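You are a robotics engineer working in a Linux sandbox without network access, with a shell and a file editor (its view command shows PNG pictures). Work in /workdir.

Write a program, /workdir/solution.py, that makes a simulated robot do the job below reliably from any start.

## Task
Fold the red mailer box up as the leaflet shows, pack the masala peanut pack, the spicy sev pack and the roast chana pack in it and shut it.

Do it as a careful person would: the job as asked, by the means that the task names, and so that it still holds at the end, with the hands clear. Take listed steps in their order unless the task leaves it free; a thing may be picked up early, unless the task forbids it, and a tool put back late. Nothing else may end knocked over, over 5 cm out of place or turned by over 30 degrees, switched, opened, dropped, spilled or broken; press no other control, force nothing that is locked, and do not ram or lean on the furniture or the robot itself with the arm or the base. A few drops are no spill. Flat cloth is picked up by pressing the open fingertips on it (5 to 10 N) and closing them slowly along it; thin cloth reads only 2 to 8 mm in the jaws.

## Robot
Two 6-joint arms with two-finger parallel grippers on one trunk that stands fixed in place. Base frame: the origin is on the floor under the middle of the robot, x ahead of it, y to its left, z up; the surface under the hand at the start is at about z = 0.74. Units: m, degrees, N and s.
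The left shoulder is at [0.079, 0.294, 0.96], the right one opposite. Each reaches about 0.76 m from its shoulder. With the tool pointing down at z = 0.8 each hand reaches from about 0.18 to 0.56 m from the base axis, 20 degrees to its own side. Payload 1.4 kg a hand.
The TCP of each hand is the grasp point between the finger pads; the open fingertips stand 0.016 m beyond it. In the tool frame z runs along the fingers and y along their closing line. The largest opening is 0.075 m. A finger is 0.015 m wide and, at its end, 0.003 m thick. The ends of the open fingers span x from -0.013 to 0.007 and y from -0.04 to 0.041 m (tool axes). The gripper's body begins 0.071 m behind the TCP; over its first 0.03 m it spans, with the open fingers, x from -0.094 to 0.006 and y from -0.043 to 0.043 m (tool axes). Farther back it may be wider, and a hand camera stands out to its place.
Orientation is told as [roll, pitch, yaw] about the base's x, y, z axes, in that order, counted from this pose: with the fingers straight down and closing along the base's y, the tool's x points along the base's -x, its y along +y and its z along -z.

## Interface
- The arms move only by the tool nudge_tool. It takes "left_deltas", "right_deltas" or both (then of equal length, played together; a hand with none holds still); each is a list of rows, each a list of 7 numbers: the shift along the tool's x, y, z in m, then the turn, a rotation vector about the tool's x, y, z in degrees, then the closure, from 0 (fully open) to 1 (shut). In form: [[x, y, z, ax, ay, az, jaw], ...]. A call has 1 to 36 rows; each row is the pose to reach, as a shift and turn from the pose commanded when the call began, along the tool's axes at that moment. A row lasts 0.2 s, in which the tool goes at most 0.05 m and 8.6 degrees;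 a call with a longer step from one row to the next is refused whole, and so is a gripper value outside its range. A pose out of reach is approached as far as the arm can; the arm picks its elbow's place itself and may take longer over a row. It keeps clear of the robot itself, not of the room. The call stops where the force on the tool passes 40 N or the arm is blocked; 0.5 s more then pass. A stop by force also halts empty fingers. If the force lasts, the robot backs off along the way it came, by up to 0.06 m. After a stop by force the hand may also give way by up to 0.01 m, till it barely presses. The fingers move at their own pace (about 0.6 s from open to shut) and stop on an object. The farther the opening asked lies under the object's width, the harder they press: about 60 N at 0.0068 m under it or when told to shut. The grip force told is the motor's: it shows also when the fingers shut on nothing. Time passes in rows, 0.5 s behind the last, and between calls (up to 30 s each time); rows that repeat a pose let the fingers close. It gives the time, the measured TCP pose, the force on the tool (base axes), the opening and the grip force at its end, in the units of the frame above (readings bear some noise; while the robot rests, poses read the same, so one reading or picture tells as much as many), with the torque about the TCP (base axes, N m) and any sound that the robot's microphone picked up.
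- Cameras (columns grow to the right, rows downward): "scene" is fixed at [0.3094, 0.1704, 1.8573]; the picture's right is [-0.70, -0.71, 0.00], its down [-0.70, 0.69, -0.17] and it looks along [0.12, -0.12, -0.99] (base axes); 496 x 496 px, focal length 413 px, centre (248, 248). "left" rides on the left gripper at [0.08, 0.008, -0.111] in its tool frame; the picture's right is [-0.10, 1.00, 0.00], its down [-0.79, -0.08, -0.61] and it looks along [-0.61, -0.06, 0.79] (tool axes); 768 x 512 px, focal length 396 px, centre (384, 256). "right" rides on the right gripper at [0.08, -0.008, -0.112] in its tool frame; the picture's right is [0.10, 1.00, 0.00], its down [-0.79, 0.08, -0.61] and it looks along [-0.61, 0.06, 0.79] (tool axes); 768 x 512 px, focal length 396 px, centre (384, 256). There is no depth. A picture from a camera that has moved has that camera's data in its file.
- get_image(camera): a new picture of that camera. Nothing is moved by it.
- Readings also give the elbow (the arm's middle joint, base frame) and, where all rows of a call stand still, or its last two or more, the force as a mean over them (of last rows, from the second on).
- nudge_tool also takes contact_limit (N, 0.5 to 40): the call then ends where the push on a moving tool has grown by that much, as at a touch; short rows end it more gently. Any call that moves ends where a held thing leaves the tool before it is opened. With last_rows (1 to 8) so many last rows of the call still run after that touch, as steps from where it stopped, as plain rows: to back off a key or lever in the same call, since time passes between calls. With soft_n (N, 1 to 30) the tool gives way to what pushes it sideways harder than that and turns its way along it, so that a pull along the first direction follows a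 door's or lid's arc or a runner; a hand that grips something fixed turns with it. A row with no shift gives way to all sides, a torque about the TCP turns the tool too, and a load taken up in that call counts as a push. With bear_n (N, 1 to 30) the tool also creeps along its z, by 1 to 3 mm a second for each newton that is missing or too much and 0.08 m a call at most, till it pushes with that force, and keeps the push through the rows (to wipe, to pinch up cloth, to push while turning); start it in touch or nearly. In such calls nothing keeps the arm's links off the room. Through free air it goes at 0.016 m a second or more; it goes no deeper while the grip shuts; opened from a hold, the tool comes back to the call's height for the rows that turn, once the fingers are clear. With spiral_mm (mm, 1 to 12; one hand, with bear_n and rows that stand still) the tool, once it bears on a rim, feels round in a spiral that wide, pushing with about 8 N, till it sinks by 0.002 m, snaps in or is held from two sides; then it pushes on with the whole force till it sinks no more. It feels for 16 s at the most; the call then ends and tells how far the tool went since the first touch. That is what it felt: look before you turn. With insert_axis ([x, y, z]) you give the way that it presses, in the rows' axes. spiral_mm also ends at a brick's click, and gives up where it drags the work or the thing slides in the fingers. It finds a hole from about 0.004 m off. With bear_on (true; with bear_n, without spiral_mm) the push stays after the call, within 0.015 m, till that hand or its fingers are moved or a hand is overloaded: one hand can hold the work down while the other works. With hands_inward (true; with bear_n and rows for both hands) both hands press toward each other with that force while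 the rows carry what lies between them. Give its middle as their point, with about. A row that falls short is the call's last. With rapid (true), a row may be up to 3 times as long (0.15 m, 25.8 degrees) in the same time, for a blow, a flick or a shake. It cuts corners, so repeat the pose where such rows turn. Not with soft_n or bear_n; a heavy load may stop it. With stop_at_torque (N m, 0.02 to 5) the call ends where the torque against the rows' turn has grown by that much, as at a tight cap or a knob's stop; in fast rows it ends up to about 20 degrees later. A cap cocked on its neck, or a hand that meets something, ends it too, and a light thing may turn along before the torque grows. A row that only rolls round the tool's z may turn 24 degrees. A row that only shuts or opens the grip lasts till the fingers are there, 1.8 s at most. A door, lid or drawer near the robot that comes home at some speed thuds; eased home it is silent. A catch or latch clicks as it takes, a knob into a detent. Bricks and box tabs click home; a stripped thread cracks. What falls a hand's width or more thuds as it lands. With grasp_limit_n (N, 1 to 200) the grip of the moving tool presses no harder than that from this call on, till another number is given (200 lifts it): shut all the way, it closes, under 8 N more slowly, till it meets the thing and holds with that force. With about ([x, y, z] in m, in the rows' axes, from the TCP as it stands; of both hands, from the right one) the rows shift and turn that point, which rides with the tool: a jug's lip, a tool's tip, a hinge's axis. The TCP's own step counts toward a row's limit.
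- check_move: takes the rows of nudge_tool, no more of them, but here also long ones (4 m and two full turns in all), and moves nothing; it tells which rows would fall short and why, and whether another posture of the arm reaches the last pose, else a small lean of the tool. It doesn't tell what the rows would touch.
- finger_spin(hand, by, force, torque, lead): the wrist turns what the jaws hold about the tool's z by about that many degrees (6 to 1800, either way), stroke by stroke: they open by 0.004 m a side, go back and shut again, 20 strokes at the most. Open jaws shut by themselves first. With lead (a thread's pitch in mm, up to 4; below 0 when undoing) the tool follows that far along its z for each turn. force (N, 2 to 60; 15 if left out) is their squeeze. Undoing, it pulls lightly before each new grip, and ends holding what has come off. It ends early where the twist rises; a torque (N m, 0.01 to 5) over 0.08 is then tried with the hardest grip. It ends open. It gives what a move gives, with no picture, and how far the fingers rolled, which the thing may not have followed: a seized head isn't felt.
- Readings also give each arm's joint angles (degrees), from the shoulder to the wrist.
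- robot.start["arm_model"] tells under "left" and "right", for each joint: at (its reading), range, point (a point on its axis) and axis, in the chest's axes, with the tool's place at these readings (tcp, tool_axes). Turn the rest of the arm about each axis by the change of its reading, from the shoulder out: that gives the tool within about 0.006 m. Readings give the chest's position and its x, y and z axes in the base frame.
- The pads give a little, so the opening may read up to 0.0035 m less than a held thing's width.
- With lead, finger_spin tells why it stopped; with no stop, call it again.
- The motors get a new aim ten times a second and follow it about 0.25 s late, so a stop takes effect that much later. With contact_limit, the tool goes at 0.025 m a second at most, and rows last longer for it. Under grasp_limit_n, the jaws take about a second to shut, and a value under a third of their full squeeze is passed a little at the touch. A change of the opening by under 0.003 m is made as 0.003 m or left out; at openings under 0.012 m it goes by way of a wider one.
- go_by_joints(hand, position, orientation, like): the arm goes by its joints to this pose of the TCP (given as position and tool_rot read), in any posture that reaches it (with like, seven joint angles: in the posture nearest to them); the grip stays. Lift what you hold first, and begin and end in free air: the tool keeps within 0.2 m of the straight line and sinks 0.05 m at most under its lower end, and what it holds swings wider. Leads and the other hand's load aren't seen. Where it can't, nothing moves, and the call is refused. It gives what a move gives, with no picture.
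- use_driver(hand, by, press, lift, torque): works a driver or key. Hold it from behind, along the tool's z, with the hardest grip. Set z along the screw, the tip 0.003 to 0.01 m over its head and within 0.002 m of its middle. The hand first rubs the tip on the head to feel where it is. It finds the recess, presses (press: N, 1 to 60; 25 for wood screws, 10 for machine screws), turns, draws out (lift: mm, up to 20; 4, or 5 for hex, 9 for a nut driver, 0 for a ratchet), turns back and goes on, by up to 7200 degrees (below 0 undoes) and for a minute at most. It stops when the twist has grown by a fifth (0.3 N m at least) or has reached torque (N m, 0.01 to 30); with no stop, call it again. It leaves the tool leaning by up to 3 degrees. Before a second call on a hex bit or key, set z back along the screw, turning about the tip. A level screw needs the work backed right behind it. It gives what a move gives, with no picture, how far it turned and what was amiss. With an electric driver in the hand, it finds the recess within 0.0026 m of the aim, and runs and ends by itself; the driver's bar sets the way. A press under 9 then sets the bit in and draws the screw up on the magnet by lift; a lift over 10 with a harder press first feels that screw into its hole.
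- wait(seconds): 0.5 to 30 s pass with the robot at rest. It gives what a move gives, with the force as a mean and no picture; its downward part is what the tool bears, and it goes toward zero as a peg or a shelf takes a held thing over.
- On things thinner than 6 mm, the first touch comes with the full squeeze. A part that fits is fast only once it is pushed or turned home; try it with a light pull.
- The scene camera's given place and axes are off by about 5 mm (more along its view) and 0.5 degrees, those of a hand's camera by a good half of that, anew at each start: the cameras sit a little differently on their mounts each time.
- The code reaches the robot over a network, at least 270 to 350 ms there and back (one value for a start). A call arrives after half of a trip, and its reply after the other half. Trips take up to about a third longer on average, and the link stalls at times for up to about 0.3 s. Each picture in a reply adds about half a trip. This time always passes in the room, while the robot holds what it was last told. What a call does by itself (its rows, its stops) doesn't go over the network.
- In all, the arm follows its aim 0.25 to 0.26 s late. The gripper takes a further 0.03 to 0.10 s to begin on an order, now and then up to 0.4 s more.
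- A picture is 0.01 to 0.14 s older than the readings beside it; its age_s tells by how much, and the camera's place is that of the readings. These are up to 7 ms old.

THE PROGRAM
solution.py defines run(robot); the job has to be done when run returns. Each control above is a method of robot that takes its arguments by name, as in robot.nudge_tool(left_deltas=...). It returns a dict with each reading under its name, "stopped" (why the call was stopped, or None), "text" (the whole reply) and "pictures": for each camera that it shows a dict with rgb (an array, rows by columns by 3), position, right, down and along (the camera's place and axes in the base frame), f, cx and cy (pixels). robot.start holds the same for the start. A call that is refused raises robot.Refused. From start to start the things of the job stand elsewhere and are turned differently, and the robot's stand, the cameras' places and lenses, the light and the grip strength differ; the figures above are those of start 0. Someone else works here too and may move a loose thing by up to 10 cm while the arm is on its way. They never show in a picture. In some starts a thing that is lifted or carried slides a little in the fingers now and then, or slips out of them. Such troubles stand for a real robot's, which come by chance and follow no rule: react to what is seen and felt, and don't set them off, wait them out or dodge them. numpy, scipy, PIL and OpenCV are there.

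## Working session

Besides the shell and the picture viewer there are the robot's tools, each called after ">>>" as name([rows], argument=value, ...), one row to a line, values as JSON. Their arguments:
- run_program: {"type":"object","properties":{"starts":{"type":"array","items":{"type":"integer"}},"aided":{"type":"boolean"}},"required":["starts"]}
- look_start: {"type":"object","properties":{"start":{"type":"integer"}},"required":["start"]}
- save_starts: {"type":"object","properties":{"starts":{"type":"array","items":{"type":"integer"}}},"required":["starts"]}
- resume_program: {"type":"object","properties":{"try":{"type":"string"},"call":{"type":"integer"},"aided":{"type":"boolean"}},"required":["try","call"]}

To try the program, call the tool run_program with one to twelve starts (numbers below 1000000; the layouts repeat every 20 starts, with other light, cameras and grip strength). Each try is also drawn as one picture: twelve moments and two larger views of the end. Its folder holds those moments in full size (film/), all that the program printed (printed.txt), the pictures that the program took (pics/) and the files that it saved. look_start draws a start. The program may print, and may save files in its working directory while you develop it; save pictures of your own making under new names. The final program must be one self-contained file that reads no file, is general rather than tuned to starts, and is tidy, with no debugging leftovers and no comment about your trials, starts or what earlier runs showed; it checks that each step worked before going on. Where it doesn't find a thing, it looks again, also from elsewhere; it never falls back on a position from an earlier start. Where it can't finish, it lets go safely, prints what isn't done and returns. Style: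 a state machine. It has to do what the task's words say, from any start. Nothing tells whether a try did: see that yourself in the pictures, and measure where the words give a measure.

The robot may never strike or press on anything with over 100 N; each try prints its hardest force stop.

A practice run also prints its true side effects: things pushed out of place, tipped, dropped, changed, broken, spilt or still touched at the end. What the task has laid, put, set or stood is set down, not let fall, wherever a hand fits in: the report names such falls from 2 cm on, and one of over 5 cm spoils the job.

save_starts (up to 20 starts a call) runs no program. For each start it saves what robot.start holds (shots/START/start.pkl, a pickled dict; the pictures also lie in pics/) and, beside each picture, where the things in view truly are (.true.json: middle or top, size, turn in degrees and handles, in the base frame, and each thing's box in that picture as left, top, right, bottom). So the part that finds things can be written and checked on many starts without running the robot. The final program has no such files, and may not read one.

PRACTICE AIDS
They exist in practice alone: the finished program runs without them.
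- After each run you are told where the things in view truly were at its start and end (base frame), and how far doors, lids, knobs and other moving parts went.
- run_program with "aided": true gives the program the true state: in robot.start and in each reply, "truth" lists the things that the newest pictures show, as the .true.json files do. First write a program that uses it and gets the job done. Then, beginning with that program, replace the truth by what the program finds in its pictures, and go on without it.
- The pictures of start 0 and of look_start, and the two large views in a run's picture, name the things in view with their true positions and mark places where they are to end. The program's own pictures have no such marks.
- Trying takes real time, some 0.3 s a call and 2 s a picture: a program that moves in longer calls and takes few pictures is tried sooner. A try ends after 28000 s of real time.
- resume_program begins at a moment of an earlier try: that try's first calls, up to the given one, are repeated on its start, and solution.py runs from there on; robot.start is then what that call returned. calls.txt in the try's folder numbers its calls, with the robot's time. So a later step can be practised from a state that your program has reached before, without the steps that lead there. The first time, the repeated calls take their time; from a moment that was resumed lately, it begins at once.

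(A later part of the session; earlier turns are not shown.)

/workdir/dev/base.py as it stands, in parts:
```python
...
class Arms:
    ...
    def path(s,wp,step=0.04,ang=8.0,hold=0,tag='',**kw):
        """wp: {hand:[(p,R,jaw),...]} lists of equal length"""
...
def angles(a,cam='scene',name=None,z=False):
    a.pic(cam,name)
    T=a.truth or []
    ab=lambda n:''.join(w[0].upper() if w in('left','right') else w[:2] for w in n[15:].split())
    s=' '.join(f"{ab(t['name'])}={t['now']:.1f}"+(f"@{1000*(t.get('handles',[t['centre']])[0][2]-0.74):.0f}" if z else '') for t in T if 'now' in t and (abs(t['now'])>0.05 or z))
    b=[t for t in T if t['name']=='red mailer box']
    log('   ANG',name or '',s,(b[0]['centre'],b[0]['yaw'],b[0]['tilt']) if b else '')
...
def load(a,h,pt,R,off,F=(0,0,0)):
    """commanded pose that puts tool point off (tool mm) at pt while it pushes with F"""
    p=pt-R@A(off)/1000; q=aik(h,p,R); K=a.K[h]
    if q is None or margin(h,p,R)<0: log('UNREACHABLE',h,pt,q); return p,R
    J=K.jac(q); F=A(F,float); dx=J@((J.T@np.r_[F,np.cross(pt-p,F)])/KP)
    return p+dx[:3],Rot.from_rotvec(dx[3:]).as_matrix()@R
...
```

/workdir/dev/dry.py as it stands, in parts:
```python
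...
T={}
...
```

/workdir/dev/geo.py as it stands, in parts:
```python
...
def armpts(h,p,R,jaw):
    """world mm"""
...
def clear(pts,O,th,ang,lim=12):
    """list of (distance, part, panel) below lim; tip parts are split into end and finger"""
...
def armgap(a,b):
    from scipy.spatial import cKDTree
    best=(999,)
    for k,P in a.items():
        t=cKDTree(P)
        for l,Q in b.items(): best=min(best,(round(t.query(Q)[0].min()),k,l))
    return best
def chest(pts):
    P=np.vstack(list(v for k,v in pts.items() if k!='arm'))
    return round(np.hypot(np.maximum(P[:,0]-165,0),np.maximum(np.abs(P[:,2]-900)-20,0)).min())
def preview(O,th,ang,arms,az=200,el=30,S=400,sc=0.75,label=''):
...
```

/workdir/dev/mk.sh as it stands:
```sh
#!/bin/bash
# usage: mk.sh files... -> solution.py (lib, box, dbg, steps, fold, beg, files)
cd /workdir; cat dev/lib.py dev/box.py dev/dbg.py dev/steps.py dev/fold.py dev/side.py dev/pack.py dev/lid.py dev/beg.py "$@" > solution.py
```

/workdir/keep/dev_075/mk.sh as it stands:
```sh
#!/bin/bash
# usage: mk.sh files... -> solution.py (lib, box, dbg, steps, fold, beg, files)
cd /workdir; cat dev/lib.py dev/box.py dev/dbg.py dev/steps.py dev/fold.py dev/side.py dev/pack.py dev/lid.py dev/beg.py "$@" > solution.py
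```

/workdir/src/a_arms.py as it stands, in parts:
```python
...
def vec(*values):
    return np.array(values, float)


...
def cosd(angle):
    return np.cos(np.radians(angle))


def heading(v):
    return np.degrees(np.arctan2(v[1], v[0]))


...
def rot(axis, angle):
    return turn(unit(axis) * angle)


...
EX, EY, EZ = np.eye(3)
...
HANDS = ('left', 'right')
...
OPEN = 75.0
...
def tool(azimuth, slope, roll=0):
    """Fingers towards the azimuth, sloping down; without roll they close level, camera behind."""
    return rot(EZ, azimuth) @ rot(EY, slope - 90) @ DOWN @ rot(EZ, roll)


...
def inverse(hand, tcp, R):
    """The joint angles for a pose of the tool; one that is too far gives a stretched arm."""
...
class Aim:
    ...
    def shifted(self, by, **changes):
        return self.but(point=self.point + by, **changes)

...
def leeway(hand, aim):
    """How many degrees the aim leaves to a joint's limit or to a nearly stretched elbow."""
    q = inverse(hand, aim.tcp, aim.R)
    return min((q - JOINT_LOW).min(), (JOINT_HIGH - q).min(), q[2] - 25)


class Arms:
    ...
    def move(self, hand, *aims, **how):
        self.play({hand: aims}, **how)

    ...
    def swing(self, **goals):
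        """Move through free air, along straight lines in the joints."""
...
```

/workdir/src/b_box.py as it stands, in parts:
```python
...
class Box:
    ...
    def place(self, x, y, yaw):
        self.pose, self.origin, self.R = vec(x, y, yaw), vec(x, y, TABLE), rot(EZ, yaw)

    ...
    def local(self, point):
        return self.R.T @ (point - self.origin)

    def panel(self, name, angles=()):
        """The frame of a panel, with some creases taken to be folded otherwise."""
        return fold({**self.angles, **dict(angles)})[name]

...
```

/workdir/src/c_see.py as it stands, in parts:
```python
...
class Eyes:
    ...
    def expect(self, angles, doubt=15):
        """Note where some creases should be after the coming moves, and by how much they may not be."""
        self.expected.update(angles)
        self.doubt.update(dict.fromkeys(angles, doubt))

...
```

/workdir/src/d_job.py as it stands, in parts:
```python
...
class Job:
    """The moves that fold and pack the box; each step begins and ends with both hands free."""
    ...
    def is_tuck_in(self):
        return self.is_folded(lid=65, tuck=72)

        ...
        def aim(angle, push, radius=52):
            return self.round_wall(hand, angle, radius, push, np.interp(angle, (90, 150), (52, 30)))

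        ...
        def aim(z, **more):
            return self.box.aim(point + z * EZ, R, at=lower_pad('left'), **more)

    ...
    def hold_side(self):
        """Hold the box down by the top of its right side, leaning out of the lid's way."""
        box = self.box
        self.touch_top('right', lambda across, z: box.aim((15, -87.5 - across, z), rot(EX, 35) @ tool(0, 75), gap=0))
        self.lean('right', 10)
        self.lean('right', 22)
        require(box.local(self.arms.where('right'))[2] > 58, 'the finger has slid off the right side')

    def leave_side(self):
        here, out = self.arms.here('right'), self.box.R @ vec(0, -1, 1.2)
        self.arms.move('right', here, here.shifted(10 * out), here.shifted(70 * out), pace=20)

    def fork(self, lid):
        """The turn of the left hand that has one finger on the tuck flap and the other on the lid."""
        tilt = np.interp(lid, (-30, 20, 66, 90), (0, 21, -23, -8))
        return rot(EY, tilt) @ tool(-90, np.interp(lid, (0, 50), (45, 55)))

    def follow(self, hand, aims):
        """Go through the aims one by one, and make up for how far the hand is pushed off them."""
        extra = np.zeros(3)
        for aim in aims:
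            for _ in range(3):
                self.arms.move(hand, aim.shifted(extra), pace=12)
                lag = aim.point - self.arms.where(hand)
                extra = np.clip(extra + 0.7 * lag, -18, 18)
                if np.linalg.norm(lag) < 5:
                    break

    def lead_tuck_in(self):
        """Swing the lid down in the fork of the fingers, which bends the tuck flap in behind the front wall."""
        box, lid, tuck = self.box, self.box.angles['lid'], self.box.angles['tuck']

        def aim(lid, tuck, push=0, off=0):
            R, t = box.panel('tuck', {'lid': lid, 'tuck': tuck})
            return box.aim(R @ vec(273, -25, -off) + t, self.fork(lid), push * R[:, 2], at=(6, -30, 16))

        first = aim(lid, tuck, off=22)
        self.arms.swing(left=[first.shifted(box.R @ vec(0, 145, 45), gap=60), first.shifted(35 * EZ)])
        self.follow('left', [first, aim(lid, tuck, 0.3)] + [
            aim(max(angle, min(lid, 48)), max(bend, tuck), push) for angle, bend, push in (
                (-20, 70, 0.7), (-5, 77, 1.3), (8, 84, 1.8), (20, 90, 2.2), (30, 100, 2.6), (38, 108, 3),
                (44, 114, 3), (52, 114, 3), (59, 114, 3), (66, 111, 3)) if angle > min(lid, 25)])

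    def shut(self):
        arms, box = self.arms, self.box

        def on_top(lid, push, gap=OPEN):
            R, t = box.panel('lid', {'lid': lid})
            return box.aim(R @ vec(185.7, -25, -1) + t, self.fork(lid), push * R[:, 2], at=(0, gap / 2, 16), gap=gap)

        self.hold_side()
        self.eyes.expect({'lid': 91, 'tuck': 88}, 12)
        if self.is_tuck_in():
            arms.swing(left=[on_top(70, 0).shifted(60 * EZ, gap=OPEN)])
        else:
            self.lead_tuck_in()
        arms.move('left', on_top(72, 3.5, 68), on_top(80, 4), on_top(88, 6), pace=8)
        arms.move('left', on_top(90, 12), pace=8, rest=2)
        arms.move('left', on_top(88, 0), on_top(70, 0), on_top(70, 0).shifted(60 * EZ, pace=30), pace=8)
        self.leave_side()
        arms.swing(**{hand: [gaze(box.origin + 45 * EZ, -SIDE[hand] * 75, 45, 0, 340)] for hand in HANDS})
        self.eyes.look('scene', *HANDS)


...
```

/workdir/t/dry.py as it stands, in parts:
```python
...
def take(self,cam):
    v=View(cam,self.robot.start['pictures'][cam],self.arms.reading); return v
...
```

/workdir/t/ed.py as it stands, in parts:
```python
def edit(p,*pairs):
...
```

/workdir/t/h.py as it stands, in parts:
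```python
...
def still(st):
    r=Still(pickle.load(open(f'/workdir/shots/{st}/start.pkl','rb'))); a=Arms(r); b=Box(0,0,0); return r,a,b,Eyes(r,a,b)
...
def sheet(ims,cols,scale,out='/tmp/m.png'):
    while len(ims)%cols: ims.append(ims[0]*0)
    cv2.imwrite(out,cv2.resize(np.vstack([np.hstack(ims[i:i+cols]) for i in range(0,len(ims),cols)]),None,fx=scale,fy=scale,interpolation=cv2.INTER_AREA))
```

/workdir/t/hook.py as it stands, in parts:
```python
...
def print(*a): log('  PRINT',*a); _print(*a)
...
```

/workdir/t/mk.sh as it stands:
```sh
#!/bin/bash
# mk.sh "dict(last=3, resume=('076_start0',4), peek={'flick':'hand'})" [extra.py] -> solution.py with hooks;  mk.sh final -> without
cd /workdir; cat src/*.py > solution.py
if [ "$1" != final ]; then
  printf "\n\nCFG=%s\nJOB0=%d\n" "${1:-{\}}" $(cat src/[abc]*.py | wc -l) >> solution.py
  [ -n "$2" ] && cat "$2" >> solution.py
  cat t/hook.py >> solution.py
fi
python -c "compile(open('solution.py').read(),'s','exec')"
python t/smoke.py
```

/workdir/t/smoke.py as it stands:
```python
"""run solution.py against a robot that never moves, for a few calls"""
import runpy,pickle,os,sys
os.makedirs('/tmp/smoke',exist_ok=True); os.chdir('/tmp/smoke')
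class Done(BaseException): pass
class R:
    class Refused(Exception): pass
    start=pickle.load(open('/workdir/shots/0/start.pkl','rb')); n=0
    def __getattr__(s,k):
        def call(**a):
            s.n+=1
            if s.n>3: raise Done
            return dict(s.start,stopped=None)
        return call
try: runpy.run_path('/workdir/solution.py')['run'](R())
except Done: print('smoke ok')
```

```bash
cd /workdir && cat t/ed.py; sed -n 1,200p t/dry.py; cat runs/096_start14/log.txt | cut -c1-200 | tail -50
```

```text
def edit(p,*pairs):
    p='/workdir/src/'+{'a':'a_arms','b':'b_box','c':'c_see','d':'d_job'}[p]+'.py'; s=open(p).read()
    for a,b in pairs:
        if isinstance(a,tuple):
            i=s.index(a[0]); j=s.index(a[1],i); s=s[:i]+b+s[j:]
        else:
            assert a in s,a
            s=s.replace(a,b)
    open(p,'w').write(s)
"""mock run of the final-form source: joint margins and clearances. usage: dry.py starts [first state] [last state]"""
exec(open('/workdir/t/h.py').read()); sys.path.insert(0,'/workdir/dev'); sys.dont_write_bytecode=True
import geo as G, inspect
OLD={n:n for n in('front','back','lid','tuck')}
for s in HANDS:
    for a,b in(('front ear','fear'),('back ear','bear'),('outer','outer'),('top','top'),('inner','inner'),('wing','wing')): OLD[f'{s} {a}']=b+s[0].upper()
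ALL=os.environ.get('ALL'); FAST=os.environ.get('FAST'); DRAW=os.environ.get('DRAW','').split(','); ims=[]
def caller():
    return '/'.join(f'{f.function}:{f.lineno}' for f in inspect.stack(0)[2:] if f.filename.endswith('d_job.py') and f.function not in('run','<lambda>'))
def put(self,h,p,R):
    self.reading[h+'_position']=p/1000; self.reading[h+'_tool_rot']=Rotation.from_matrix(R@DOWN).as_euler('xyz',degrees=True); self.reading[h+'_joint angles']=np.insert(inverse(h,p,R),2,0)
def play(self,paths,pace=40,bend=8,rest=0,**o):
    box=JOB.box; tag=caller(); free=inspect.stack(0)[1].function=='swing'; worst={}; mm=(99,); gap=(999,); ch=999; lean=0
    cmd={h:self.rows(h,a,pace,bend) for h,a in paths.items()}; sent=dict(self.sent); self.sent={h:read_pose(self.reading,h) for h in HANDS}
    real={h:self.rows(h,[a.but(push=(0,0,0),gap=a.gap) for a in aims],20,10) for h,aims in paths.items()}; self.sent=sent
    for h,aims in paths.items():
        self.aim[h]=aims[-1]
        for a in aims:
            q=inverse(h,a.tcp,a.R); m=min((q-JOINT_LOW).min(),(JOINT_HIGH-q).min(),q[2]-20)
            if m<mm[0]: mm=(round(m),h[0],q.round())
    CALLS[0]+=1; CALLS[1]+=max(map(len,cmd.values()))
    for i in range(max(map(len,cmd.values()))):
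        for h in cmd: *self.sent[h],self.gap[h]=cmd[h][min(i,len(cmd[h])-1)]
        if not FAST or 'shove' in tag: gap=min(gap,G.armgap(*[G.armpts(h,*self.sent[h],1-self.gap[h]/75) for h in HANDS]))
    for i in range(max(map(len,real.values())))[::-1][::2 if FAST else 1][::-1]:
        for h in real:
            p,R,g=real[h][min(i,len(real[h])-1)]; put(self,h,p,R); pts=G.armpts(h,p,R,1-g/75); ch=min(ch,G.chest(pts))
            for part,P in pts.items():
                for n,c,Q,half in THINGS:
                    d=np.linalg.norm(np.maximum(np.abs((P-c)@Q)-half,0),axis=1).min()
                    if d<15 and 'pick' not in tag and d<worst.get((h[0],part,n),(99,))[0]: worst[(h[0],part,n)]=(d,part)
            for d,part,panel in [] if FAST else G.clear(pts,box.origin,box.pose[2],{OLD[k]:v for k,v in box.angles.items()},15 if free else 6):
                if not(free or ALL or panel=='table') or not free and (part[0]=='f' and int(part[1:])<=16 or part=='tip'): continue
                k=(h[0],'f' if part[0]=='f' else part,panel)
                if d<worst.get(k,(99,))[0]: worst[k]=(d,part)
    for h in HANDS: self.reading[h+'_grip_width']=max(self.gap[h],HOLD[h],8*('roll_side' in tag))/1000
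    out=' '.join(f'{k[0]}.{v[1]}-{k[2]}:{v[0]:.0f}' for k,v in sorted(worst.items(),key=lambda x:x[1][0])[:4])
    if mm[0]<5: out+=f' MARGIN{mm}'
    if gap[0]<28: out+=f' GAP{gap}'
    if ch<15: out+=f' CHEST{ch}'
    if out and (tag,out) not in SEEN: print(ST,tag,out); SEEN.add((tag,out))
    if any(d and tag.startswith(d) for d in DRAW):
        for az,el in ((box.pose[2]+270,15),(box.pose[2]+180,15),(180,89)): ims.append(G.preview(box.origin,box.pose[2],{OLD[k]:v for k,v in box.angles.items()},[G.armpts(h,*read_pose(self.reading,h),1-self.gap[h]/75) for h in HANDS],az,el,label=tag))
    return 0
def jaws(self,h,gap,force=200):
    self.gap[h]=gap; HOLD[h]=41 if force==16 else 0 if force==200 else 3; self.reading[h+'_grip_width']=max(gap,HOLD[h])/1000; CALLS[0]+=1; return 1
def look(self,*c,**k): self.views=dict.fromkeys(c,0); CALLS[2]+=len(c); self.box.angles.update(self.expected); self.expected={}; return 0
def find_blank(self,cam): t=T['red mailer box']; self.box.place(t['centre'][0]*1000,t['centre'][1]*1000,(t['yaw']+180)%180-90)
def take(self,cam):
    v=View(cam,self.robot.start['pictures'][cam],self.arms.reading); return v
def pack_pose(n,v,e): t=T[n]; return vec(*t['centre'])*1000-(0,0,9),t['yaw']
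def pack_spot(n,v,e): return np.tile(JOB.box.origin if 'is_in_box' in caller() else vec(*T[n]['centre'])*1000,(400,1)),0
_shove=Job.shove
def shove(self,poses):
    P=np.vstack([np.linspace(a,b,12) for a,b in zip([self.box.pose]+poses,poses)]); w={}
    for p in P:
        W=Box(*p).origin+RIM@rot(EZ,p[2]).T; w['x']=max(w.get('x',0),W[:,0].max())
        for n,c,Q,half in THINGS[:1]: w[n]=min(w.get(n,99),np.linalg.norm(np.maximum(np.abs((W-c)@Q)-half,0)[:,:2],axis=1).min())
    if w['x']>722 or w['tray']<15: print(ST,'shove',P[0],P[-1],np.round(list(w.values())))
    _shove(self,poses)
Arms.play,Arms.jaws,Arms.settle,Eyes.look,Eyes.find_blank,Eyes.find_fingers,Eyes.take,Job.shove=play,jaws,lambda s,h:0,look,find_blank,lambda s,v:0,take,shove
_where=Arms.where
Arms.where=lambda s,h:_where(s,h)+(10*EZ if 'touch_top' in caller() else 0)
SEEN=set(); first,last=(int(a) for a in (sys.argv[2:]+['0','99'][len(sys.argv)-2:]))
for ST in eval('['+sys.argv[1]+']'):
    T=truth_of(ST); r=still(ST)[0]; JOB=Job(r);  HOLD=dict.fromkeys(HANDS,0); CALLS=[0,0,0]; s=T['spicy sev pack']; ps=[vec(*T[n]['centre'])*1000 for n in TINTS]
    THINGS=[('tray',vec(*ps[1][:2],747),rot(EZ,heading(ps[2]-ps[0])+90),vec(68,128,7))]+[('pack',vec(*T[n]['centre'])*1000,rot(EZ,T[n]['yaw']),vec(39,21,9)) for n in TINTS]
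    for k,state in enumerate(STATES):
        if k>last: break
        if k<first:
            if k==first-1: exec(os.environ.get('SET',''))
            continue
        try: JOB.bring_box(state.pose); JOB.arms.clicks=2*(k>=4)+2*(k>=6); state.act(JOB); JOB.inspect()
        except Trouble as t: print(ST,state.name,'TROUBLE',t); JOB.eyes.look()
        if not state.is_done(JOB): print(ST,state.name,'not done')
print('calls, rows, pictures',CALLS)
if ims: sheet(ims,3,1)
m #485 follow:752/lead_tuck_in:768 l at[ 28 -25 191] e[ 2  1 -1] w60
  SEE #486 follow:752/lead_tuck_in:768 [423.  63.  23.   0.] Rt90 tuck78 Ro90 Ri90 Rw86 lid-7 back91 Lw90 front90 Lt83
m #487 follow:752/lead_tuck_in:768 l at[  1 -26 178] e[2 0 1] w60
  SEE #488 follow:752/lead_tuck_in:768 [423.  63.  23.   0.] Rt90 tuck89 Rw86 Ro90 Ri90 lid4 back91 Lw90 front90 Lt83 Li96
m #489 follow:752/lead_tuck_in:768 l at[-18 -26 158] e[3 0 1] w60
  SEE #490 follow:752/lead_tuck_in:768 [423.  63.  23.   0.] Rt90 tuck104 Rw86 lid9 Ro90 Ri90 Lw90 back91 front90 Lt83 Li96
m #491 follow:752/lead_tuck_in:768 l at[-29 -25 135] e[3 0 0] w60
  SEE #492 follow:752/lead_tuck_in:768 [423.  63.  23.   0.] Rt90 tuck113 Rw86 lid23 Ro90 Ri90 Lw90 back91 front90 Lt83 Li96
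m #493 follow:752/lead_tuck_in:768 l at[-31 -26 121] e[ 7 -1  1] w60
  SEE #494 follow:752/lead_tuck_in:768 [423.  63.  23.   0.] Rt91 Rw86 tuck122 lid28 Ro90 Ri90 Lw90 back91 front90 Lt83 Li96
m #495 follow:752/lead_tuck_in:768 l at[-25 -29 112] e[16 -4  5] w60
  SEE #496 follow:752/lead_tuck_in:768 [423.  63.  23.   0.] Rt91 tuck118 Rw86 lid16 Ro90 Ri89 back91 Lw90 front90 Lt83 Li96
m #497 follow:752/lead_tuck_in:768 l at[-26 -29 110] e[23 -8  6] w60
  SEE #498 follow:752/lead_tuck_in:768 [423.  63.  23.   0.] Rt91 Rw86 tuck117 lid16 Ro90 Ri89 back91 Lw90 front90 Lt83 Li96
m #499 follow:752/lead_tuck_in:768 l at[-27 -29 109] e[26 -9  8] w60
  SEE #500 follow:752/lead_tuck_in:768 [423.  63.  23.   0.] Rt91 Rw86 tuck117 lid17 Ro90 Ri89 back91 Lw90 front90 Lt83 Li96
m #501 follow:752/lead_tuck_in:768 l at[-31 -29  99] e[ 26 -10  12] w60
  SEE #502 follow:752/lead_tuck_in:768 [423.  63.  23.   0.] Rt91 Rw86 tuck117 lid24 Ro90 Ri89 back91 Lw90 front90 Lt83 Li96
m #503 follow:752/lead_tuck_in:768 l at[-32 -30  98] e[ 25 -11  15] w60
  SEE #504 follow:752/lead_tuck_in:768 [423.  63.  23.   0.] Rt91 Rw86 tuck118 lid25 Ro90 Ri89 back91 Lw90 front90 Lt83 Li96
m #505 follow:752/lead_tuck_in:768 l at[-32 -30  97] e[ 25 -11  16] w60
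  SEE #506 follow:752/lead_tuck_in:768 [423.  63.  23.   0.] Rt91 Rw86 tuck118 lid25 Ro90 Ri89 back91 front90 Lw90 Lt83 Li96
m #507 follow:752/lead_tuck_in:768 l at[-34 -30  86] e[ 26 -12  19] w60
  SEE #508 follow:752/lead_tuck_in:768 [423.  63.  23.   0.] Rt91 Rw87 lid33 tuck119 Ro90 Ri89 front90 back91 Lw90 Lt83 Li96
m #509 follow:752/lead_tuck_in:768 l at[-34 -30  85] e[ 25 -12  21] w60
  SEE #510 follow:752/lead_tuck_in:768 [423.  63.  23.   0.] Rt91 Rw87 lid33 tuck119 Ro90 Ri89 front90 back91 Lw90 Lt83 Li96
m #511 follow:752/lead_tuck_in:768 l at[-34 -30  85] e[ 25 -13  21] w60
  SEE #512 follow:752/lead_tuck_in:768 [423.  63.  23.   0.] Rt91 Rw87 lid33 tuck119 Ro90 Ri89 front90 back91 Lw90 Lt83 Li96
m #513 follow:752/lead_tuck_in:768 l at[-36 -30  75] e[ 26 -14  23] w60
  SEE #514 follow:752/lead_tuck_in:768 [423.  63.  23.   0.] Rw88 Rt92 lid40 tuck119 Ro90 Ri89 front90 back91 Lw90 Lt83 Li96
m #515 follow:752/lead_tuck_in:768 l at[-36 -30  75] e[ 26 -14  23] w60
  SEE #516 follow:752/lead_tuck_in:768 [423.  63.  23.   0.] Rw88 Rt92 lid40 tuck119 Ro90 Ri89 front90 back91 Lw90 Lt83 Li96
m #517 follow:752/lead_tuck_in:768 l at[-36 -30  75] e[ 26 -15  23] w60
  SEE #518 follow:752/lead_tuck_in:768 [423.  63.  23.   0.] Rw88 Rt92 lid40 tuck119 Ro90 Ri89 front90 back91 Lw90 Lt83 Li96
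m #519 shut:786 l at[ 18 -33 105] e[25 -8 33] w75
  SEE #520 shut:786 [423.  63.  23.   0.] Rt92 Rw88 lid34 tuck95 Ro90 Ri88 front90 back91 Lw90 Lt83 Li96
m #521 shut:787 l at[ 17 -32 102] e[24 -7 32] w75
  SEE #522 shut:787 [423.  63.  23.   0.] Rt92 Rw88 lid34 tuck95 Ro90 Ri88 front90 back91 Lw90 Lt83 Li96
m #523 shut:788 l at[  7 -21 150] e[ 9  4 -2] w75
  SEE #524 shut:788 [422.  62.  24.   0.] Rt93 tuck69 Rw88 Ro90 Ri88 lid26 Lw90 front90 back91 Lt83 Li96
m #525 leave_side:740/shut:789 r at[  11 -158  147] e[-2  3  0] w0
s #526 shut:790 l at[ 1  0 46] e[1 0 1] w75
s #526 shut:790 r at[-1 -1 45] e[-1 -1  0] w75
L #529 shut:791 slr 0.79 0.48 0.87 0.85 0.87 [415  66  24] d[-5.   4.7  1.5] lid4(8) tuck72 Rt85(92) Ri95(88)
s #530 park:95/inspect:98 l at[132 348 209] e[ 0 -3  4] w75
s #530 park:95/inspect:98 r at[-195 -217  204] e[-1  4 -1] w75
L #533 inspect:100 slr 0.88 [415  65  24] d[-5.3  4.3  0.9] Lw85(88) Rt85(92) Ri95(88)
  PRINT Not done: shut the lid
END
t988 real154 calls533 off [-0.9  0.5 -0.3  3.9 -0.4  1.3] [-0.2  0.5 -0.2  0.3 -2.2 -4.1]
```

```bash
cd /workdir
python - <<'E'
import sys; sys.path.insert(0,'t')
from ed import edit
edit('d',(("    def fork(self, lid):","    def follow("),'''    def fork(self, lid, tuck, reach, off=0):
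        """The aim that has one fingertip of the left hand on the tuck flap and the other on the lid.

        They push with what the two creases take. reach is the first one's distance from the corner.
        """
        (R, t), (S, u) = (self.box.panel(name, {'lid': lid, 'tuck': tuck}) for name in ('tuck', 'lid'))
        short = np.interp(tuck, (70, 114), (20, 32))
        front = R @ vec(230.7 + reach, -25, 0) + t
        span = S @ vec(230.7 - short, -25, 0) + u - front
        gap, tilt = np.linalg.norm(span), min(-heading(span[::2]), np.interp(lid, (-30, -8), (20, 38)))
        on_tuck = (not off) * 3 * max(tuck - 60, 0) / reach
        on_lid = (lid > -15) * max(0, 130 - on_tuck * (reach + 109 * cosd(tuck))) / (109 - short)
        return self.box.aim(front - off * R[:, 2], rot(EY, tilt) @ tool(-90, np.interp(lid, (0, 50), (45, 55))),
                            on_tuck * R[:, 2] + on_lid * S[:, 2], at=(5, -gap / 2, 16), gap=gap)

'''),
(("    def lead_tuck_in(self):","        self.leave_side()"),'''    def lead_tuck_in(self):
        """Swing the lid down in the fork of the fingers, which bends the tuck flap in behind the front wall."""
        lid, tuck = self.box.angles['lid'], self.box.angles['tuck']
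        first = self.fork(lid, tuck, 38, off=22)
        self.arms.swing(left=[first.shifted(self.box.R @ vec(0, 145, 45), gap=first.gap), first.shifted(35 * EZ)])
        self.follow('left', [first, self.fork(lid, tuck, 38)] + [
            self.fork(angle, max(bend, tuck), reach) for angle, bend, reach in (
                (-20, 71, 38), (-8, 77, 39), (4, 82, 40), (15, 88, 41), (25, 96, 41), (35, 105, 41), (44, 113, 40),
                (52, 114, 40), (59, 114, 38), (67, 111, 33)) if angle > min(lid, 25)])

    def shut(self):
        arms, box = self.arms, self.box

        def on_top(lid, push, gap=OPEN):
            R, t = box.panel('lid', {'lid': lid})
            return box.aim(R @ vec(197, -25, -1) + t, rot(EY, -12) @ tool(-90, 55), push * R[:, 2],
                           at=(0, gap / 2, 16), gap=gap)

        self.hold_side()
        self.eyes.expect({'lid': 91, 'tuck': 88}, 12)
        if self.is_tuck_in():
            arms.swing(left=[on_top(70, 0).shifted(60 * EZ, gap=OPEN)])
        else:
            self.lead_tuck_in()
        arms.move('left', on_top(72, 3, 60), on_top(80, 4), on_top(88, 6), pace=8)
        arms.move('left', on_top(90, 12), pace=8, rest=2)
        arms.move('left', on_top(88, 0), on_top(70, 0), on_top(70, 0).shifted(60 * EZ, pace=30), pace=8)
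'''))
E
cat > /tmp/q.py <<'E'
exec(open('/workdir/t/h.py').read())
r=still(0)[0]; J=Job(r); J.box.place(412,70,28); J.box.angles.update({'back':90})
np.set_printoptions(precision=1,suppress=True,linewidth=200)
for row in ((-36,65,38),(-20, 71, 38), (-8, 77, 39), (4, 82, 40), (15, 88, 41), (25, 96, 41), (35, 105, 41), (44, 113, 40),(52, 114, 40), (59, 114, 38), (67, 111, 33)):
    a=J.fork(*row); y=J.box.R.T@a.R[:,1]
    print(row,J.box.local(a.point),round(a.gap),'tilt',round(-heading(y[::2])),J.box.R.T@a.push,inverse('left',a.tcp,a.R),round(leeway('left',a)))
E
python /tmp/q.py; ALL=1 SET="POSE0=(412,70,28); LID0=-36; MORE={'tuck':65,'left wing':88}; $(cat /tmp/set9.txt)" python t/dry.py 0 15 15
```

```text
(-36, 65, 38) [103.2 -25.  188.7] 51 tilt 20 [-0.3 -0.  -0.2] [  9.8  46.3  57.3  56.3  45.  -35.5] 32
(-20, 71, 38) [ 65. -25. 194.] 50 tilt 28 [-0.5 -0.  -0.7] [ 11.2  43.1  64.2  55.9  40.6 -31.2] 32
(-8, 77, 39) [ 35.6 -25.  189.8] 50 tilt 38 [-1.  -0.  -1.1] [ 11.8  43.6  68.2  56.1  34.7 -27.6] 32
(4, 82, 40) [  9.  -25.  179.5] 51 tilt 33 [-0.6 -0.  -1.7] [ 15.2  35.4  82.1  44.6  39.5 -24.8] 37
(15, 88, 41) [-12.1 -25.  164. ] 51 tilt 18 [ 0.  -0.  -2.1] [ 21.   25.6  95.7  32.1  52.1 -24.6] 50
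(25, 96, 41) [-25.5 -25.  145.5] 49 tilt 5 [ 0.8  0.  -2.5] [ 27.5  19.1 106.4  21.6  65.4 -25.4] 63
(35, 105, 41) [-33.5 -25.  125.4] 46 tilt -9 [ 1.6  0.  -2.8] [ 34.7  15.5 115.5  11.2  80.  -26.9] 59
(44, 113, 40) [-36.2 -25.  108.8] 42 tilt -20 [ 2.4 -0.  -2.8] [ 40.7  15.2 121.5   2.7  92.3 -28.7] 54
(52, 114, 40) [-40.5 -25.   95.3] 42 tilt -28 [ 2.7 -0.  -2.5] [ 45.6  16.7 125.6  -4.6 102.  -30.2] 49
(59, 114, 38) [-43.  -25.   85.2] 41 tilt -33 [ 3.2  0.  -2.3] [ 48.3  18.4 128.5 -10.9 107.4 -31.5] 46
(67, 111, 33) [-46.4 -25.   76.3] 39 tilt -35 [ 3.8  0.  -2. ] [ 49.8  20.  130.  -14.4 109.5 -31.5] 45
0 hover:107/touch_top:531/hold_side:733/shut:786 r.f19-wingR:10
0 follow:762/lead_tuck_in:773/shut:791 l.f23-tuck:1
0 follow:762/lead_tuck_in:773/shut:791 l.f35-tuck:0 l.body-tuck:4
0 follow:762/lead_tuck_in:773/shut:791 l.body-tuck:0 l.f74-tuck:0
0 follow:762/lead_tuck_in:773/shut:791 l.f74-tuck:0 l.body-tuck:1
0 shut:796 l.f42-wingL:0
calls, rows, pictures [24, 139, 8]
```

```bash
cd /workdir && cat >> /tmp/q.py <<'E'
sys.path.insert(0,'/workdir/dev'); import geo as G
OLD={n:n for n in('front','back','lid','tuck')}
for s in HANDS:
    for a,b in(('front ear','fear'),('back ear','bear'),('outer','outer'),('top','top'),('inner','inner'),('wing','wing')): OLD[f'{s} {a}']=b+s[0].upper()
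J.box.angles.update({'front':90,'back':90,'right wing':88,'left wing':88,**{f'{h} {p}':a for h in HANDS for p,a in (('outer',90),('top',85),('inner',95),('front ear',90),('back ear',90))}})
ims=[]
hold=J.box.aim((15,-87.5,68), rot(EX, 35) @ tool(0, 75), gap=0)
for row in ((-36,65,38),(-20, 71, 38), (-8, 77, 39), (4, 82, 40), (15, 88, 41), (25, 96, 41), (35, 105, 41), (44, 113, 40),(52, 114, 40), (59, 114, 38), (67, 111, 33)):
    a=J.fork(*row); A={OLD[k]:v for k,v in {**J.box.angles,'lid':row[0],'tuck':row[1]}.items()}
    pts=G.armpts('left',a.tcp,a.R,1-a.gap/75); rp=G.armpts('right',hold.tcp,hold.R,1)
    print(row,[(round(d),p,n) for d,p,n in sorted(G.clear(pts,J.box.origin,28,A,12))][:9],G.armgap(pts,rp),round(G.chest(pts)))
    if row[0] in(-36,-8,15,35,52,67): ims.append(G.preview(J.box.origin,28,A,[pts,rp],28+270,0,label=str(row)))
sheet(ims,3,1)
E
python /tmp/q.py | tail -11; grep -n "def sheet" -A8 t/h.py
```

```text
(-36, 65, 38) [(0, 'f7', 'tuck')] (81, 'tip', 'body') 298
(-20, 71, 38) [(0, 'f0', 'tuck')] (79, 'tip', 'body') 267
(-8, 77, 39) [(0, 'f0', 'tuck'), (4, 'f0', 'lid')] (73, 'tip', 'body') 241
(4, 82, 40) [(0, 'f0', 'lid'), (0, 'f0', 'tuck')] (69, 'tip', 'body') 219
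(15, 88, 41) [(0, 'f0', 'lid'), (0, 'f0', 'tuck')] (63, 'tip', 'body') 198
(25, 96, 41) [(0, 'f0', 'lid'), (0, 'f0', 'tuck')] (61, 'tip', 'body') 177
(35, 105, 41) [(0, 'f0', 'lid'), (0, 'f0', 'tuck')] (57, 'tip', 'body') 157
(44, 113, 40) [(0, 'f0', 'lid'), (0, 'f0', 'tuck')] (52, 'tip', 'body') 143
(52, 114, 40) [(0, 'f0', 'lid'), (0, 'f0', 'tuck')] (50, 'tip', 'body') 125
(59, 114, 38) [(0, 'f0', 'lid'), (0, 'f0', 'tuck')] (50, 'tip', 'body') 102
(67, 111, 33) [(0, 'f0', 'lid'), (0, 'f0', 'tuck'), (10, 'f3', 'front')] (52, 'tip', 'body') 87
27:def sheet(ims,cols,scale,out='/tmp/m.png'):
28-    while len(ims)%cols: ims.append(ims[0]*0)
29-    cv2.imwrite(out,cv2.resize(np.vstack([np.hstack(ims[i:i+cols]) for i in range(0,len(ims),cols)]),None,fx=scale,fy=scale,interpolation=cv2.INTER_AREA))
```

```bash
cd /workdir && t/mk.sh "dict(tries=1,resume=('095_start14',15),peek={'follow':'scene','shut':'scene'})" && echo ok
```

```text
Trouble while trying to shut the lid: the box is not to be made out
smoke ok
ok
```

>>> resume_program(try="095_start14", call=471, aided=true)

```text
start 14: the program ran to its end; ended at 935 s after 15 calls; force stops 1, the hardest at 40 N; side effects: none; picture: runs/097_start14/film.png
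truly, at the start (base frame, m): red mailer box middle [0.382, 0.169, 0.741], turned -104.0 degrees; masala peanut pack middle [0.342, -0.178, 0.757], turned -101.0 degrees; red mailer box inside top [0.386, 0.168, 0.743], turned -104.0 degrees; spicy sev pack middle [0.417, -0.188, 0.757], turned -98.0 degrees; roast chana pack middle [0.493, -0.198, 0.757], turned -95.0 degrees; red mailer box right front ear middle [0.269, 0.079, 0.741], turned to -0.0 degrees (shut 90.0, open 0.0); red mailer box right outer wall middle [0.352, 0.047, 0.741], turned to -0.0 degrees (shut 90.0, open 0.0); pack tray middle [0.417, -0.188, 0.747], turned -98.0 degrees; red mailer box right wall top middle [0.343, 0.012, 0.741], turned to 0.0 degrees (shut 90.0, open 0.0); red mailer box front wall middle [0.296, 0.191, 0.741], turned to 0.0 degrees (shut 90.0, open 0.0); red mailer box right inner wall middle [0.335, -0.022, 0.741], turned to 0.0 degrees (shut 90.0, open 0.0); red mailer box right back ear middle [0.439, 0.037, 0.741], turned to 0.0 degrees (shut 90.0, open 0.0); red mailer box back wall middle [0.469, 0.148, 0.741], turned to -0.0 degrees (shut 90.0, open 0.0); red mailer box left front ear middle [0.325, 0.302, 0.741], turned to -0.0 degrees (shut 90.0, open 0.0); red mailer box left outer wall middle [0.413, 0.292, 0.741], turned to -0.0 degrees (shut 90.0, open 0.0); red mailer box right lid wing middle [0.528, 0.024, 0.741], turned to 0.0 degrees (shut 90.0, open 0.0)
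truly, at the end (base frame, m): red mailer box middle [0.425, 0.061, 0.741], turned -67.0 degrees; masala peanut pack middle [0.405, 0.109, 0.752], turned -162.0 degrees; red mailer box inside top [0.428, 0.062, 0.743], turned -67.0 degrees; spicy sev pack middle [0.443, 0.011, 0.752], turned -155.0 degrees; roast chana pack middle [0.422, 0.057, 0.752], turned -157.0 degrees; red mailer box right wall top middle [0.46, -0.022, 0.806], turned to 92.0 degrees (shut 90.0, open 0.0); red mailer box right inner wall middle [0.458, -0.019, 0.774], turned to 87.4 degrees (shut 90.0, open 0.0); red mailer box right outer wall middle [0.461, -0.025, 0.774], turned to 89.6 degrees (shut 90.0, open 0.0); red mailer box right lid wing middle [0.512, 0.007, 0.866], turned to 85.6 degrees (shut 90.0, open 0.0); red mailer box right front ear middle [0.431, -0.034, 0.773], turned to 89.5 degrees (shut 90.0, open 0.0); red mailer box tuck flap middle [0.506, 0.095, 0.927], turned to 65.1 degrees (shut 90.0, open 0.0); red mailer box back wall middle [0.476, 0.083, 0.774], turned to 90.8 degrees (shut 90.0, open 0.0); red mailer box lid middle [0.499, 0.093, 0.855], turned to -28.1 degrees (shut 90.0, open 0.0); red mailer box front wall middle [0.373, 0.039, 0.774], turned to 89.9 degrees (shut 90.0, open 0.0); red mailer box left lid wing middle [0.447, 0.16, 0.866], turned to 89.9 degrees (shut 90.0, open 0.0); red mailer box left wall top middle [0.389, 0.144, 0.807], turned to 82.9 degrees (shut 90.0, open 0.0)
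truly, parts that move: red mailer box right front ear turns from 90 (shut) to 0 (open) degrees: -0 at the start, -0 to 89.5 on the way, 89.5 at the end; red mailer box right outer wall turns from 90 (shut) to 0 (open) degrees: -0 at the start, -0 to 90.2 on the way, 89.6 at the end; red mailer box right wall top turns from 90 (shut) to 0 (open) degrees: 0 at the start, 0 to 92 on the way, 92 at the end; red mailer box front wall turns from 90 (shut) to 0 (open) degrees: 0 at the start, 0 to 89.9 on the way, 89.9 at the end; red mailer box right inner wall turns from 90 (shut) to 0 (open) degrees: 0 at the start, 0 to 93.4 on the way, 87.4 at the end; red mailer box right back ear turns from 90 (shut) to 0 (open) degrees: 0 at the start, 0 to 0 on the way, 0 at the end; red mailer box back wall turns from 90 (shut) to 0 (open) degrees: -0 at the start, -0 to 91.1 on the way, 90.8 at the end; red mailer box left front ear turns from 90 (shut) to 0 (open) degrees: -0 at the start, -0 to -0 on the way, -0 at the end
Trouble while trying to shut the lid: stopped in row 4 (left hand): the arm was blocked; the commanded pose is now the measured one
Trouble while trying to back off: stopped in row 1 (left hand): the force on the tool passed its limit at 40 N (the readings are from after the stop); the commanded pose is now the measured one
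Not done: shut the lid
```

```bash
cd /workdir && cat runs/097_start14/log.txt | cut -c1-260; cat runs/097_start14/calls.txt | tail -22 | cut -c1-220
```

```text
== 15 shut the lid #471 t909 real1
s #472 hover:107/touch_top:531 r at[ 14 -89 106] e[-1 -1  1] w0
L #474 confirm:103/hover:108 sr 0.92 [417  65  24] d[-6.5  2.4  1.3] Rw92(86)
m #475 touch_top:533/hold_side:733 r at[ 15 -87  68] e[0 0 8] w0
m #476 lean:126/hold_side:734 r at[ 14 -89  66] e[-1 -2 -2] w0
m #477 lean:126/hold_side:735 r at[ 13 -89  63] e[-1  0 -3] w0
s #478 lead_tuck_in:772/shut:791 l at[124 -24 241] e[1 1 6] w52
  ! 479 follow:762/lead_tuck_in:773 {'stopped': 'stopped in row 4 (left hand): the arm was blocked; the commanded pose is now the measured one', 'stopped in row 4 (left hand)': 'the arm was blocked; the commanded pose is now the measured one'}
m #479 follow:762/lead_tuck_in:773 l at[125 -27 199] e[ 2 -2 -1] w52
  SEE #480 follow:762/lead_tuck_in:773 [423.  63.  23.   0.] Rt92 Ro90 Ri87 tuck65 Rw86 lid-28 back91 Lw90 front90 Lt83 Li96
  PRINT Trouble while trying to shut the lid: stopped in row 4 (left hand): the arm was blocked; the commanded pose is now the measured one
== 99 back off #480 t927 real22
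j #482 back_off:143 l (61.6,) w61.6
j #484 back_off:143 r (15,) w14.9
m #485 back_off:147 l at[144   1 203] e[  8  -8 -24] w62
  ! 486 back_off:147 {'stopped': 'stopped in row 1 (left hand): the force on the tool passed its limit at 40 N (the readings are from after the stop); the commanded pose is now the measured one', 'stopped in row 1 (left hand)': 'the force on the tool passed it
m #486 back_off:147 r at[ 17 -83  74] e[  12   28 -126] w15
  PRINT Trouble while trying to back off: stopped in row 1 (left hand): the force on the tool passed its limit at 40 N (the readings are from after the stop); the commanded pose is now the measured one
  PRINT Not done: shut the lid
END
t935 real33 calls486 off [-0.6  0.5 -0.2  3.9 -0.4  1.1] [-0.1  0.5 -0.1  0.4 -2.1 -4.1]
465 903.1 s get_image
466 904.8 s nudge_tool
467 905.1 s get_image
468 908.6 s nudge_tool
469 909.0 s get_image
470 909.5 s get_image
471 910.0 s get_image
472 913.4 s nudge_tool
473 913.8 s get_image
474 914.3 s get_image
475 918.2 s nudge_tool
476 919.9 s nudge_tool
477 922.0 s nudge_tool
478 925.1 s nudge_tool
479 927.3 s nudge_tool
480 927.6 s get_image
481 928.9 s go_by_joints
482 930.2 s nudge_tool
483 931.3 s go_by_joints
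484 932.5 s nudge_tool
485 934.3 s nudge_tool
486 935.3 s nudge_tool
```

View /workdir/runs/097_start14/film.png

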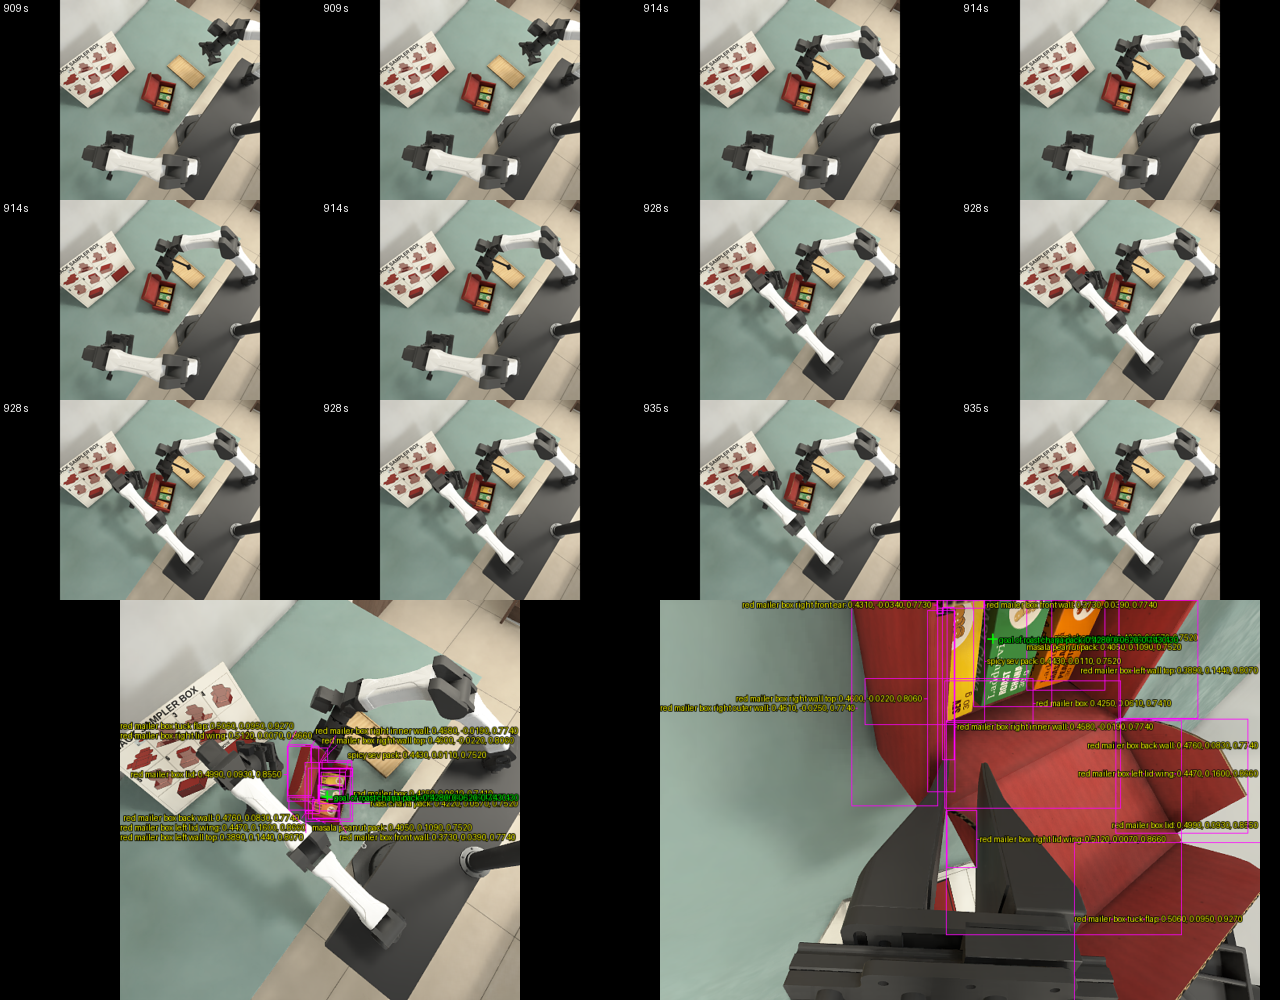

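```bash
cd /workdir && python - <<'E'
import pickle,numpy as np
np.set_printoptions(precision=1,suppress=True,linewidth=200)
d=pickle.load(open('runs/097_start14/data.pkl','rb'))
for l in d['lags']: print(l['hand'],l['tag'],'q',l['q'],'cmd',l['path'][-1],'F',l['F'],'n',len(l['path']))
print(d['lags'][-3]['path'])
E
head -12 runs/096_start14/log.txt | cut -c1-200; ls runs/097_start14 runs/097_start14/film
```

```text
right hover:107/touch_top:531 q [23.3 48.7 68.9 44.7 58.1 12.7] cmd [23.4 49.  68.8 44.3 58.  13. ] F [-2.0, 0.0, 0.5] n 10
right touch_top:533/hold_side:733 q [23.3 51.2 73.6 36.7 57.8 13.2] cmd [23.4 52.6 73.5 36.2 58.7 13.1] F [0.4, -0.5, 3.4] n 10
right lean:126/hold_side:734 q [23.4 51.5 73.1 37.4 58.6 13.1] cmd [23.4 54.8 74.8 38.8 64.  11.8] F [0.2, 0.4, 9.0] n 5
right lean:126/hold_side:735 q [23.6 51.4 73.9 36.6 59.1 13.2] cmd [23.2 58.8 77.5 40.  71.   9.8] F [0.6, 0.8, 20.4] n 7
left lead_tuck_in:772/shut:791 q [ 10.   58.1  23.   72.6  44.2 -39. ] cmd [ 10.1  60.4  20.2  74.3  44.2 -38.6] F [-3.3, 0.2, -1.5] n 12
left follow:762/lead_tuck_in:773 q [  9.4  61.3  28.2  68.5  40.7 -40.1] cmd [ 10.3  64.3  20.2  74.4  44.3 -41.2] F [-16.1, 0.4, -7.0] n 5
left back_off:147 q [  6.4  58.7  30.5  69.4  42.8 -44.6] cmd [  6.2  60.9  20.2  78.9  43.2 -44.9] F [-27.7, -0.3, -11.4] n 5
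right back_off:147 q [23.3 50.7 73.9 35.8 56.3 14.6] cmd [20.6 43.8 56.  63.8 57.3  9.9] F [-0.8, -0.4, -0.2] n 9
[[ 10.1  60.4  20.2  74.3  44.2 -38.6]
 [ 10.2  60.9  21.   73.9  44.2 -39.3]
 [ 10.2  61.8  21.2  73.8  44.2 -39.9]
 [ 10.3  62.9  21.   74.   44.3 -40.6]
 [ 10.3  64.3  20.2  74.4  44.3 -41.2]]
== 15 shut the lid #471 t909 real19
s #472 hover:107/touch_top:531 r at[ 13 -89 105] e[-2 -2  0] w0
L #474 confirm:103/hover:108 sr 0.94 [416  65  24] d[-6.5  2.4  1.4] Rw92(86)
m #475 touch_top:533/hold_side:733 r at[ 15 -88  68] e[ 0 -1  8] w0
m #476 lean:126/hold_side:734 r at[ 15 -91  66] e[ 0 -3 -2] w0
m #477 lean:126/hold_side:735 r at[ 13 -91  62] e[-1 -1 -3] w0
s #478 lead_tuck_in:767/shut:785 l at[119 -23 242] e[-1  2  4] w60
m #479 follow:752/lead_tuck_in:768 l at[119 -25 200] e[-1  0 -3] w60
  SEE #480 follow:752/lead_tuck_in:768 [423.  63.  23.   0.] Rt89 Ro90 Ri90 tuck65 Rw86 back90 lid-36 front90 Lw90 Lt83
m #481 follow:752/lead_tuck_in:768 l at[101 -24 191] e[-1  1 -3] w60
  SEE #482 follow:752/lead_tuck_in:768 [423.  63.  23.   0.] Rt90 tuck65 Ro90 Ri90 Rw86 lid-36 back90 front90 Lw90 Lt83
m #483 follow:752/lead_tuck_in:768 l at[ 68 -25 197] e[ 3  1 -3] w60
runs/097_start14:
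calls.txt
data.pkl
film
film.png
log.txt
pics
printed.txt
solution.py
state15.pkl
state99.pkl

runs/097_start14/film:
00_909s.png
01_909s.png
02_914s.png
03_914s.png
04_914s.png
05_914s.png
06_928s.png
07_928s.png
08_928s.png
09_928s.png
10_935s.png
11_935s.png
```

```bash
cd /workdir && python - <<'E'
import pickle,numpy as np,glob,collections,re
np.set_printoptions(precision=0,suppress=True,linewidth=200)
D=collections.defaultdict(list)
for f in glob.glob('runs/09[015]_start*/data.pkl'):
    for l in pickle.load(open(f,'rb'))['lags']:
        D[re.sub(r':\d+','',l['tag'])+' '+l['hand'][0]].append((l['path'][:,2].min(),l['q'][2],np.linalg.norm(l['F']),np.linalg.norm(l['push']),f[5:16]))
for k,v in sorted(D.items(),key=lambda x:min(r[0] for r in x[1])):
    a=np.array([r[:4] for r in v])
    if a[:,0].min()<48 or a[:,2].max()>30: print(f'{k:45s} n{len(v):3d} q3path min {a[:,0].min():.0f} med {np.median(a[:,0]):.0f} q3end {a[:,1].min():.0f}  Fmax {a[:,2].max():.0f} (push {a[a[:,2].argmax(),3]:.0f}, q3 {a[a[:,2].argmax(),1]:.0f})')
E
grep -h "  ! " runs/09[015]_start*/log.txt | grep -v "heard\|left the tool" | cut -c1-150
```

```text
park/inspect r                                n243 q3path min 19 med 93 q3end 118  Fmax 4 (push 0, q3 119)
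lift/fold_back r                              n 14 q3path min 19 med 28 q3end 16  Fmax 5 (push 0, q3 39)
shut l                                        n139 q3path min 21 med 117 q3end 22  Fmax 25 (push 12, q3 129)
wring/fold_wing r                             n 40 q3path min 34 med 109 q3end 107  Fmax 4 (push 0, q3 110)
pick/pack r                                   n 93 q3path min 35 med 97 q3end 35  Fmax 5 (push 0, q3 82)
hover/stow r                                  n 31 q3path min 35 med 76 q3end 72  Fmax 6 (push 0, q3 74)
back_off r                                    n 34 q3path min 36 med 111 q3end 37  Fmax 7 (push 0, q3 37)
press/shove r                                 n196 q3path min 39 med 68 q3end 55  Fmax 13 (push 12, q3 92)
lift/shove r                                  n 49 q3path min 39 med 53 q3end 39  Fmax 7 (push 0, q3 55)
lead_tuck_in/shut l                           n  5 q3path min 40 med 53 q3end 41  Fmax 10 (push 4, q3 123)
press/fold_back r                             n 60 q3path min 42 med 48 q3end 41  Fmax 25 (push 24, q3 50)
hover/fold_back r                             n 15 q3path min 44 med 47 q3end 44  Fmax 7 (push 0, q3 46)
shove/place_blank r                           n 49 q3path min 45 med 56 q3end 50  Fmax 18 (push 13, q3 56)
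hover/touch_top r                             n 26 q3path min 46 med 63 q3end 45  Fmax 6 (push 0, q3 57)
touch_top/press_side r                        n 10 q3path min 46 med 48 q3end 52  Fmax 7 (push 1, q3 56)
straddle/carry_by_side l                      n 38 q3path min 93 med 127 q3end 96  Fmax 38 (push 0, q3 121)
  ! 144 park:92/inspect:95 {'stopped': 'stopped in row 10 (right hand): the arm was blocked; the commanded pose is now the measured one', 'stopped in 
  ! 128 fold_back:389 {'stopped': 'stopped in row 3 (right hand): the force on the tool passed its limit at 40 N (the readings are from after the stop
  ! 81 flick:317/prop_lid:332 {'stopped': 'stopped in row 3 (right hand): the force on the tool passed its limit at 40 N (the readings are from after 
```

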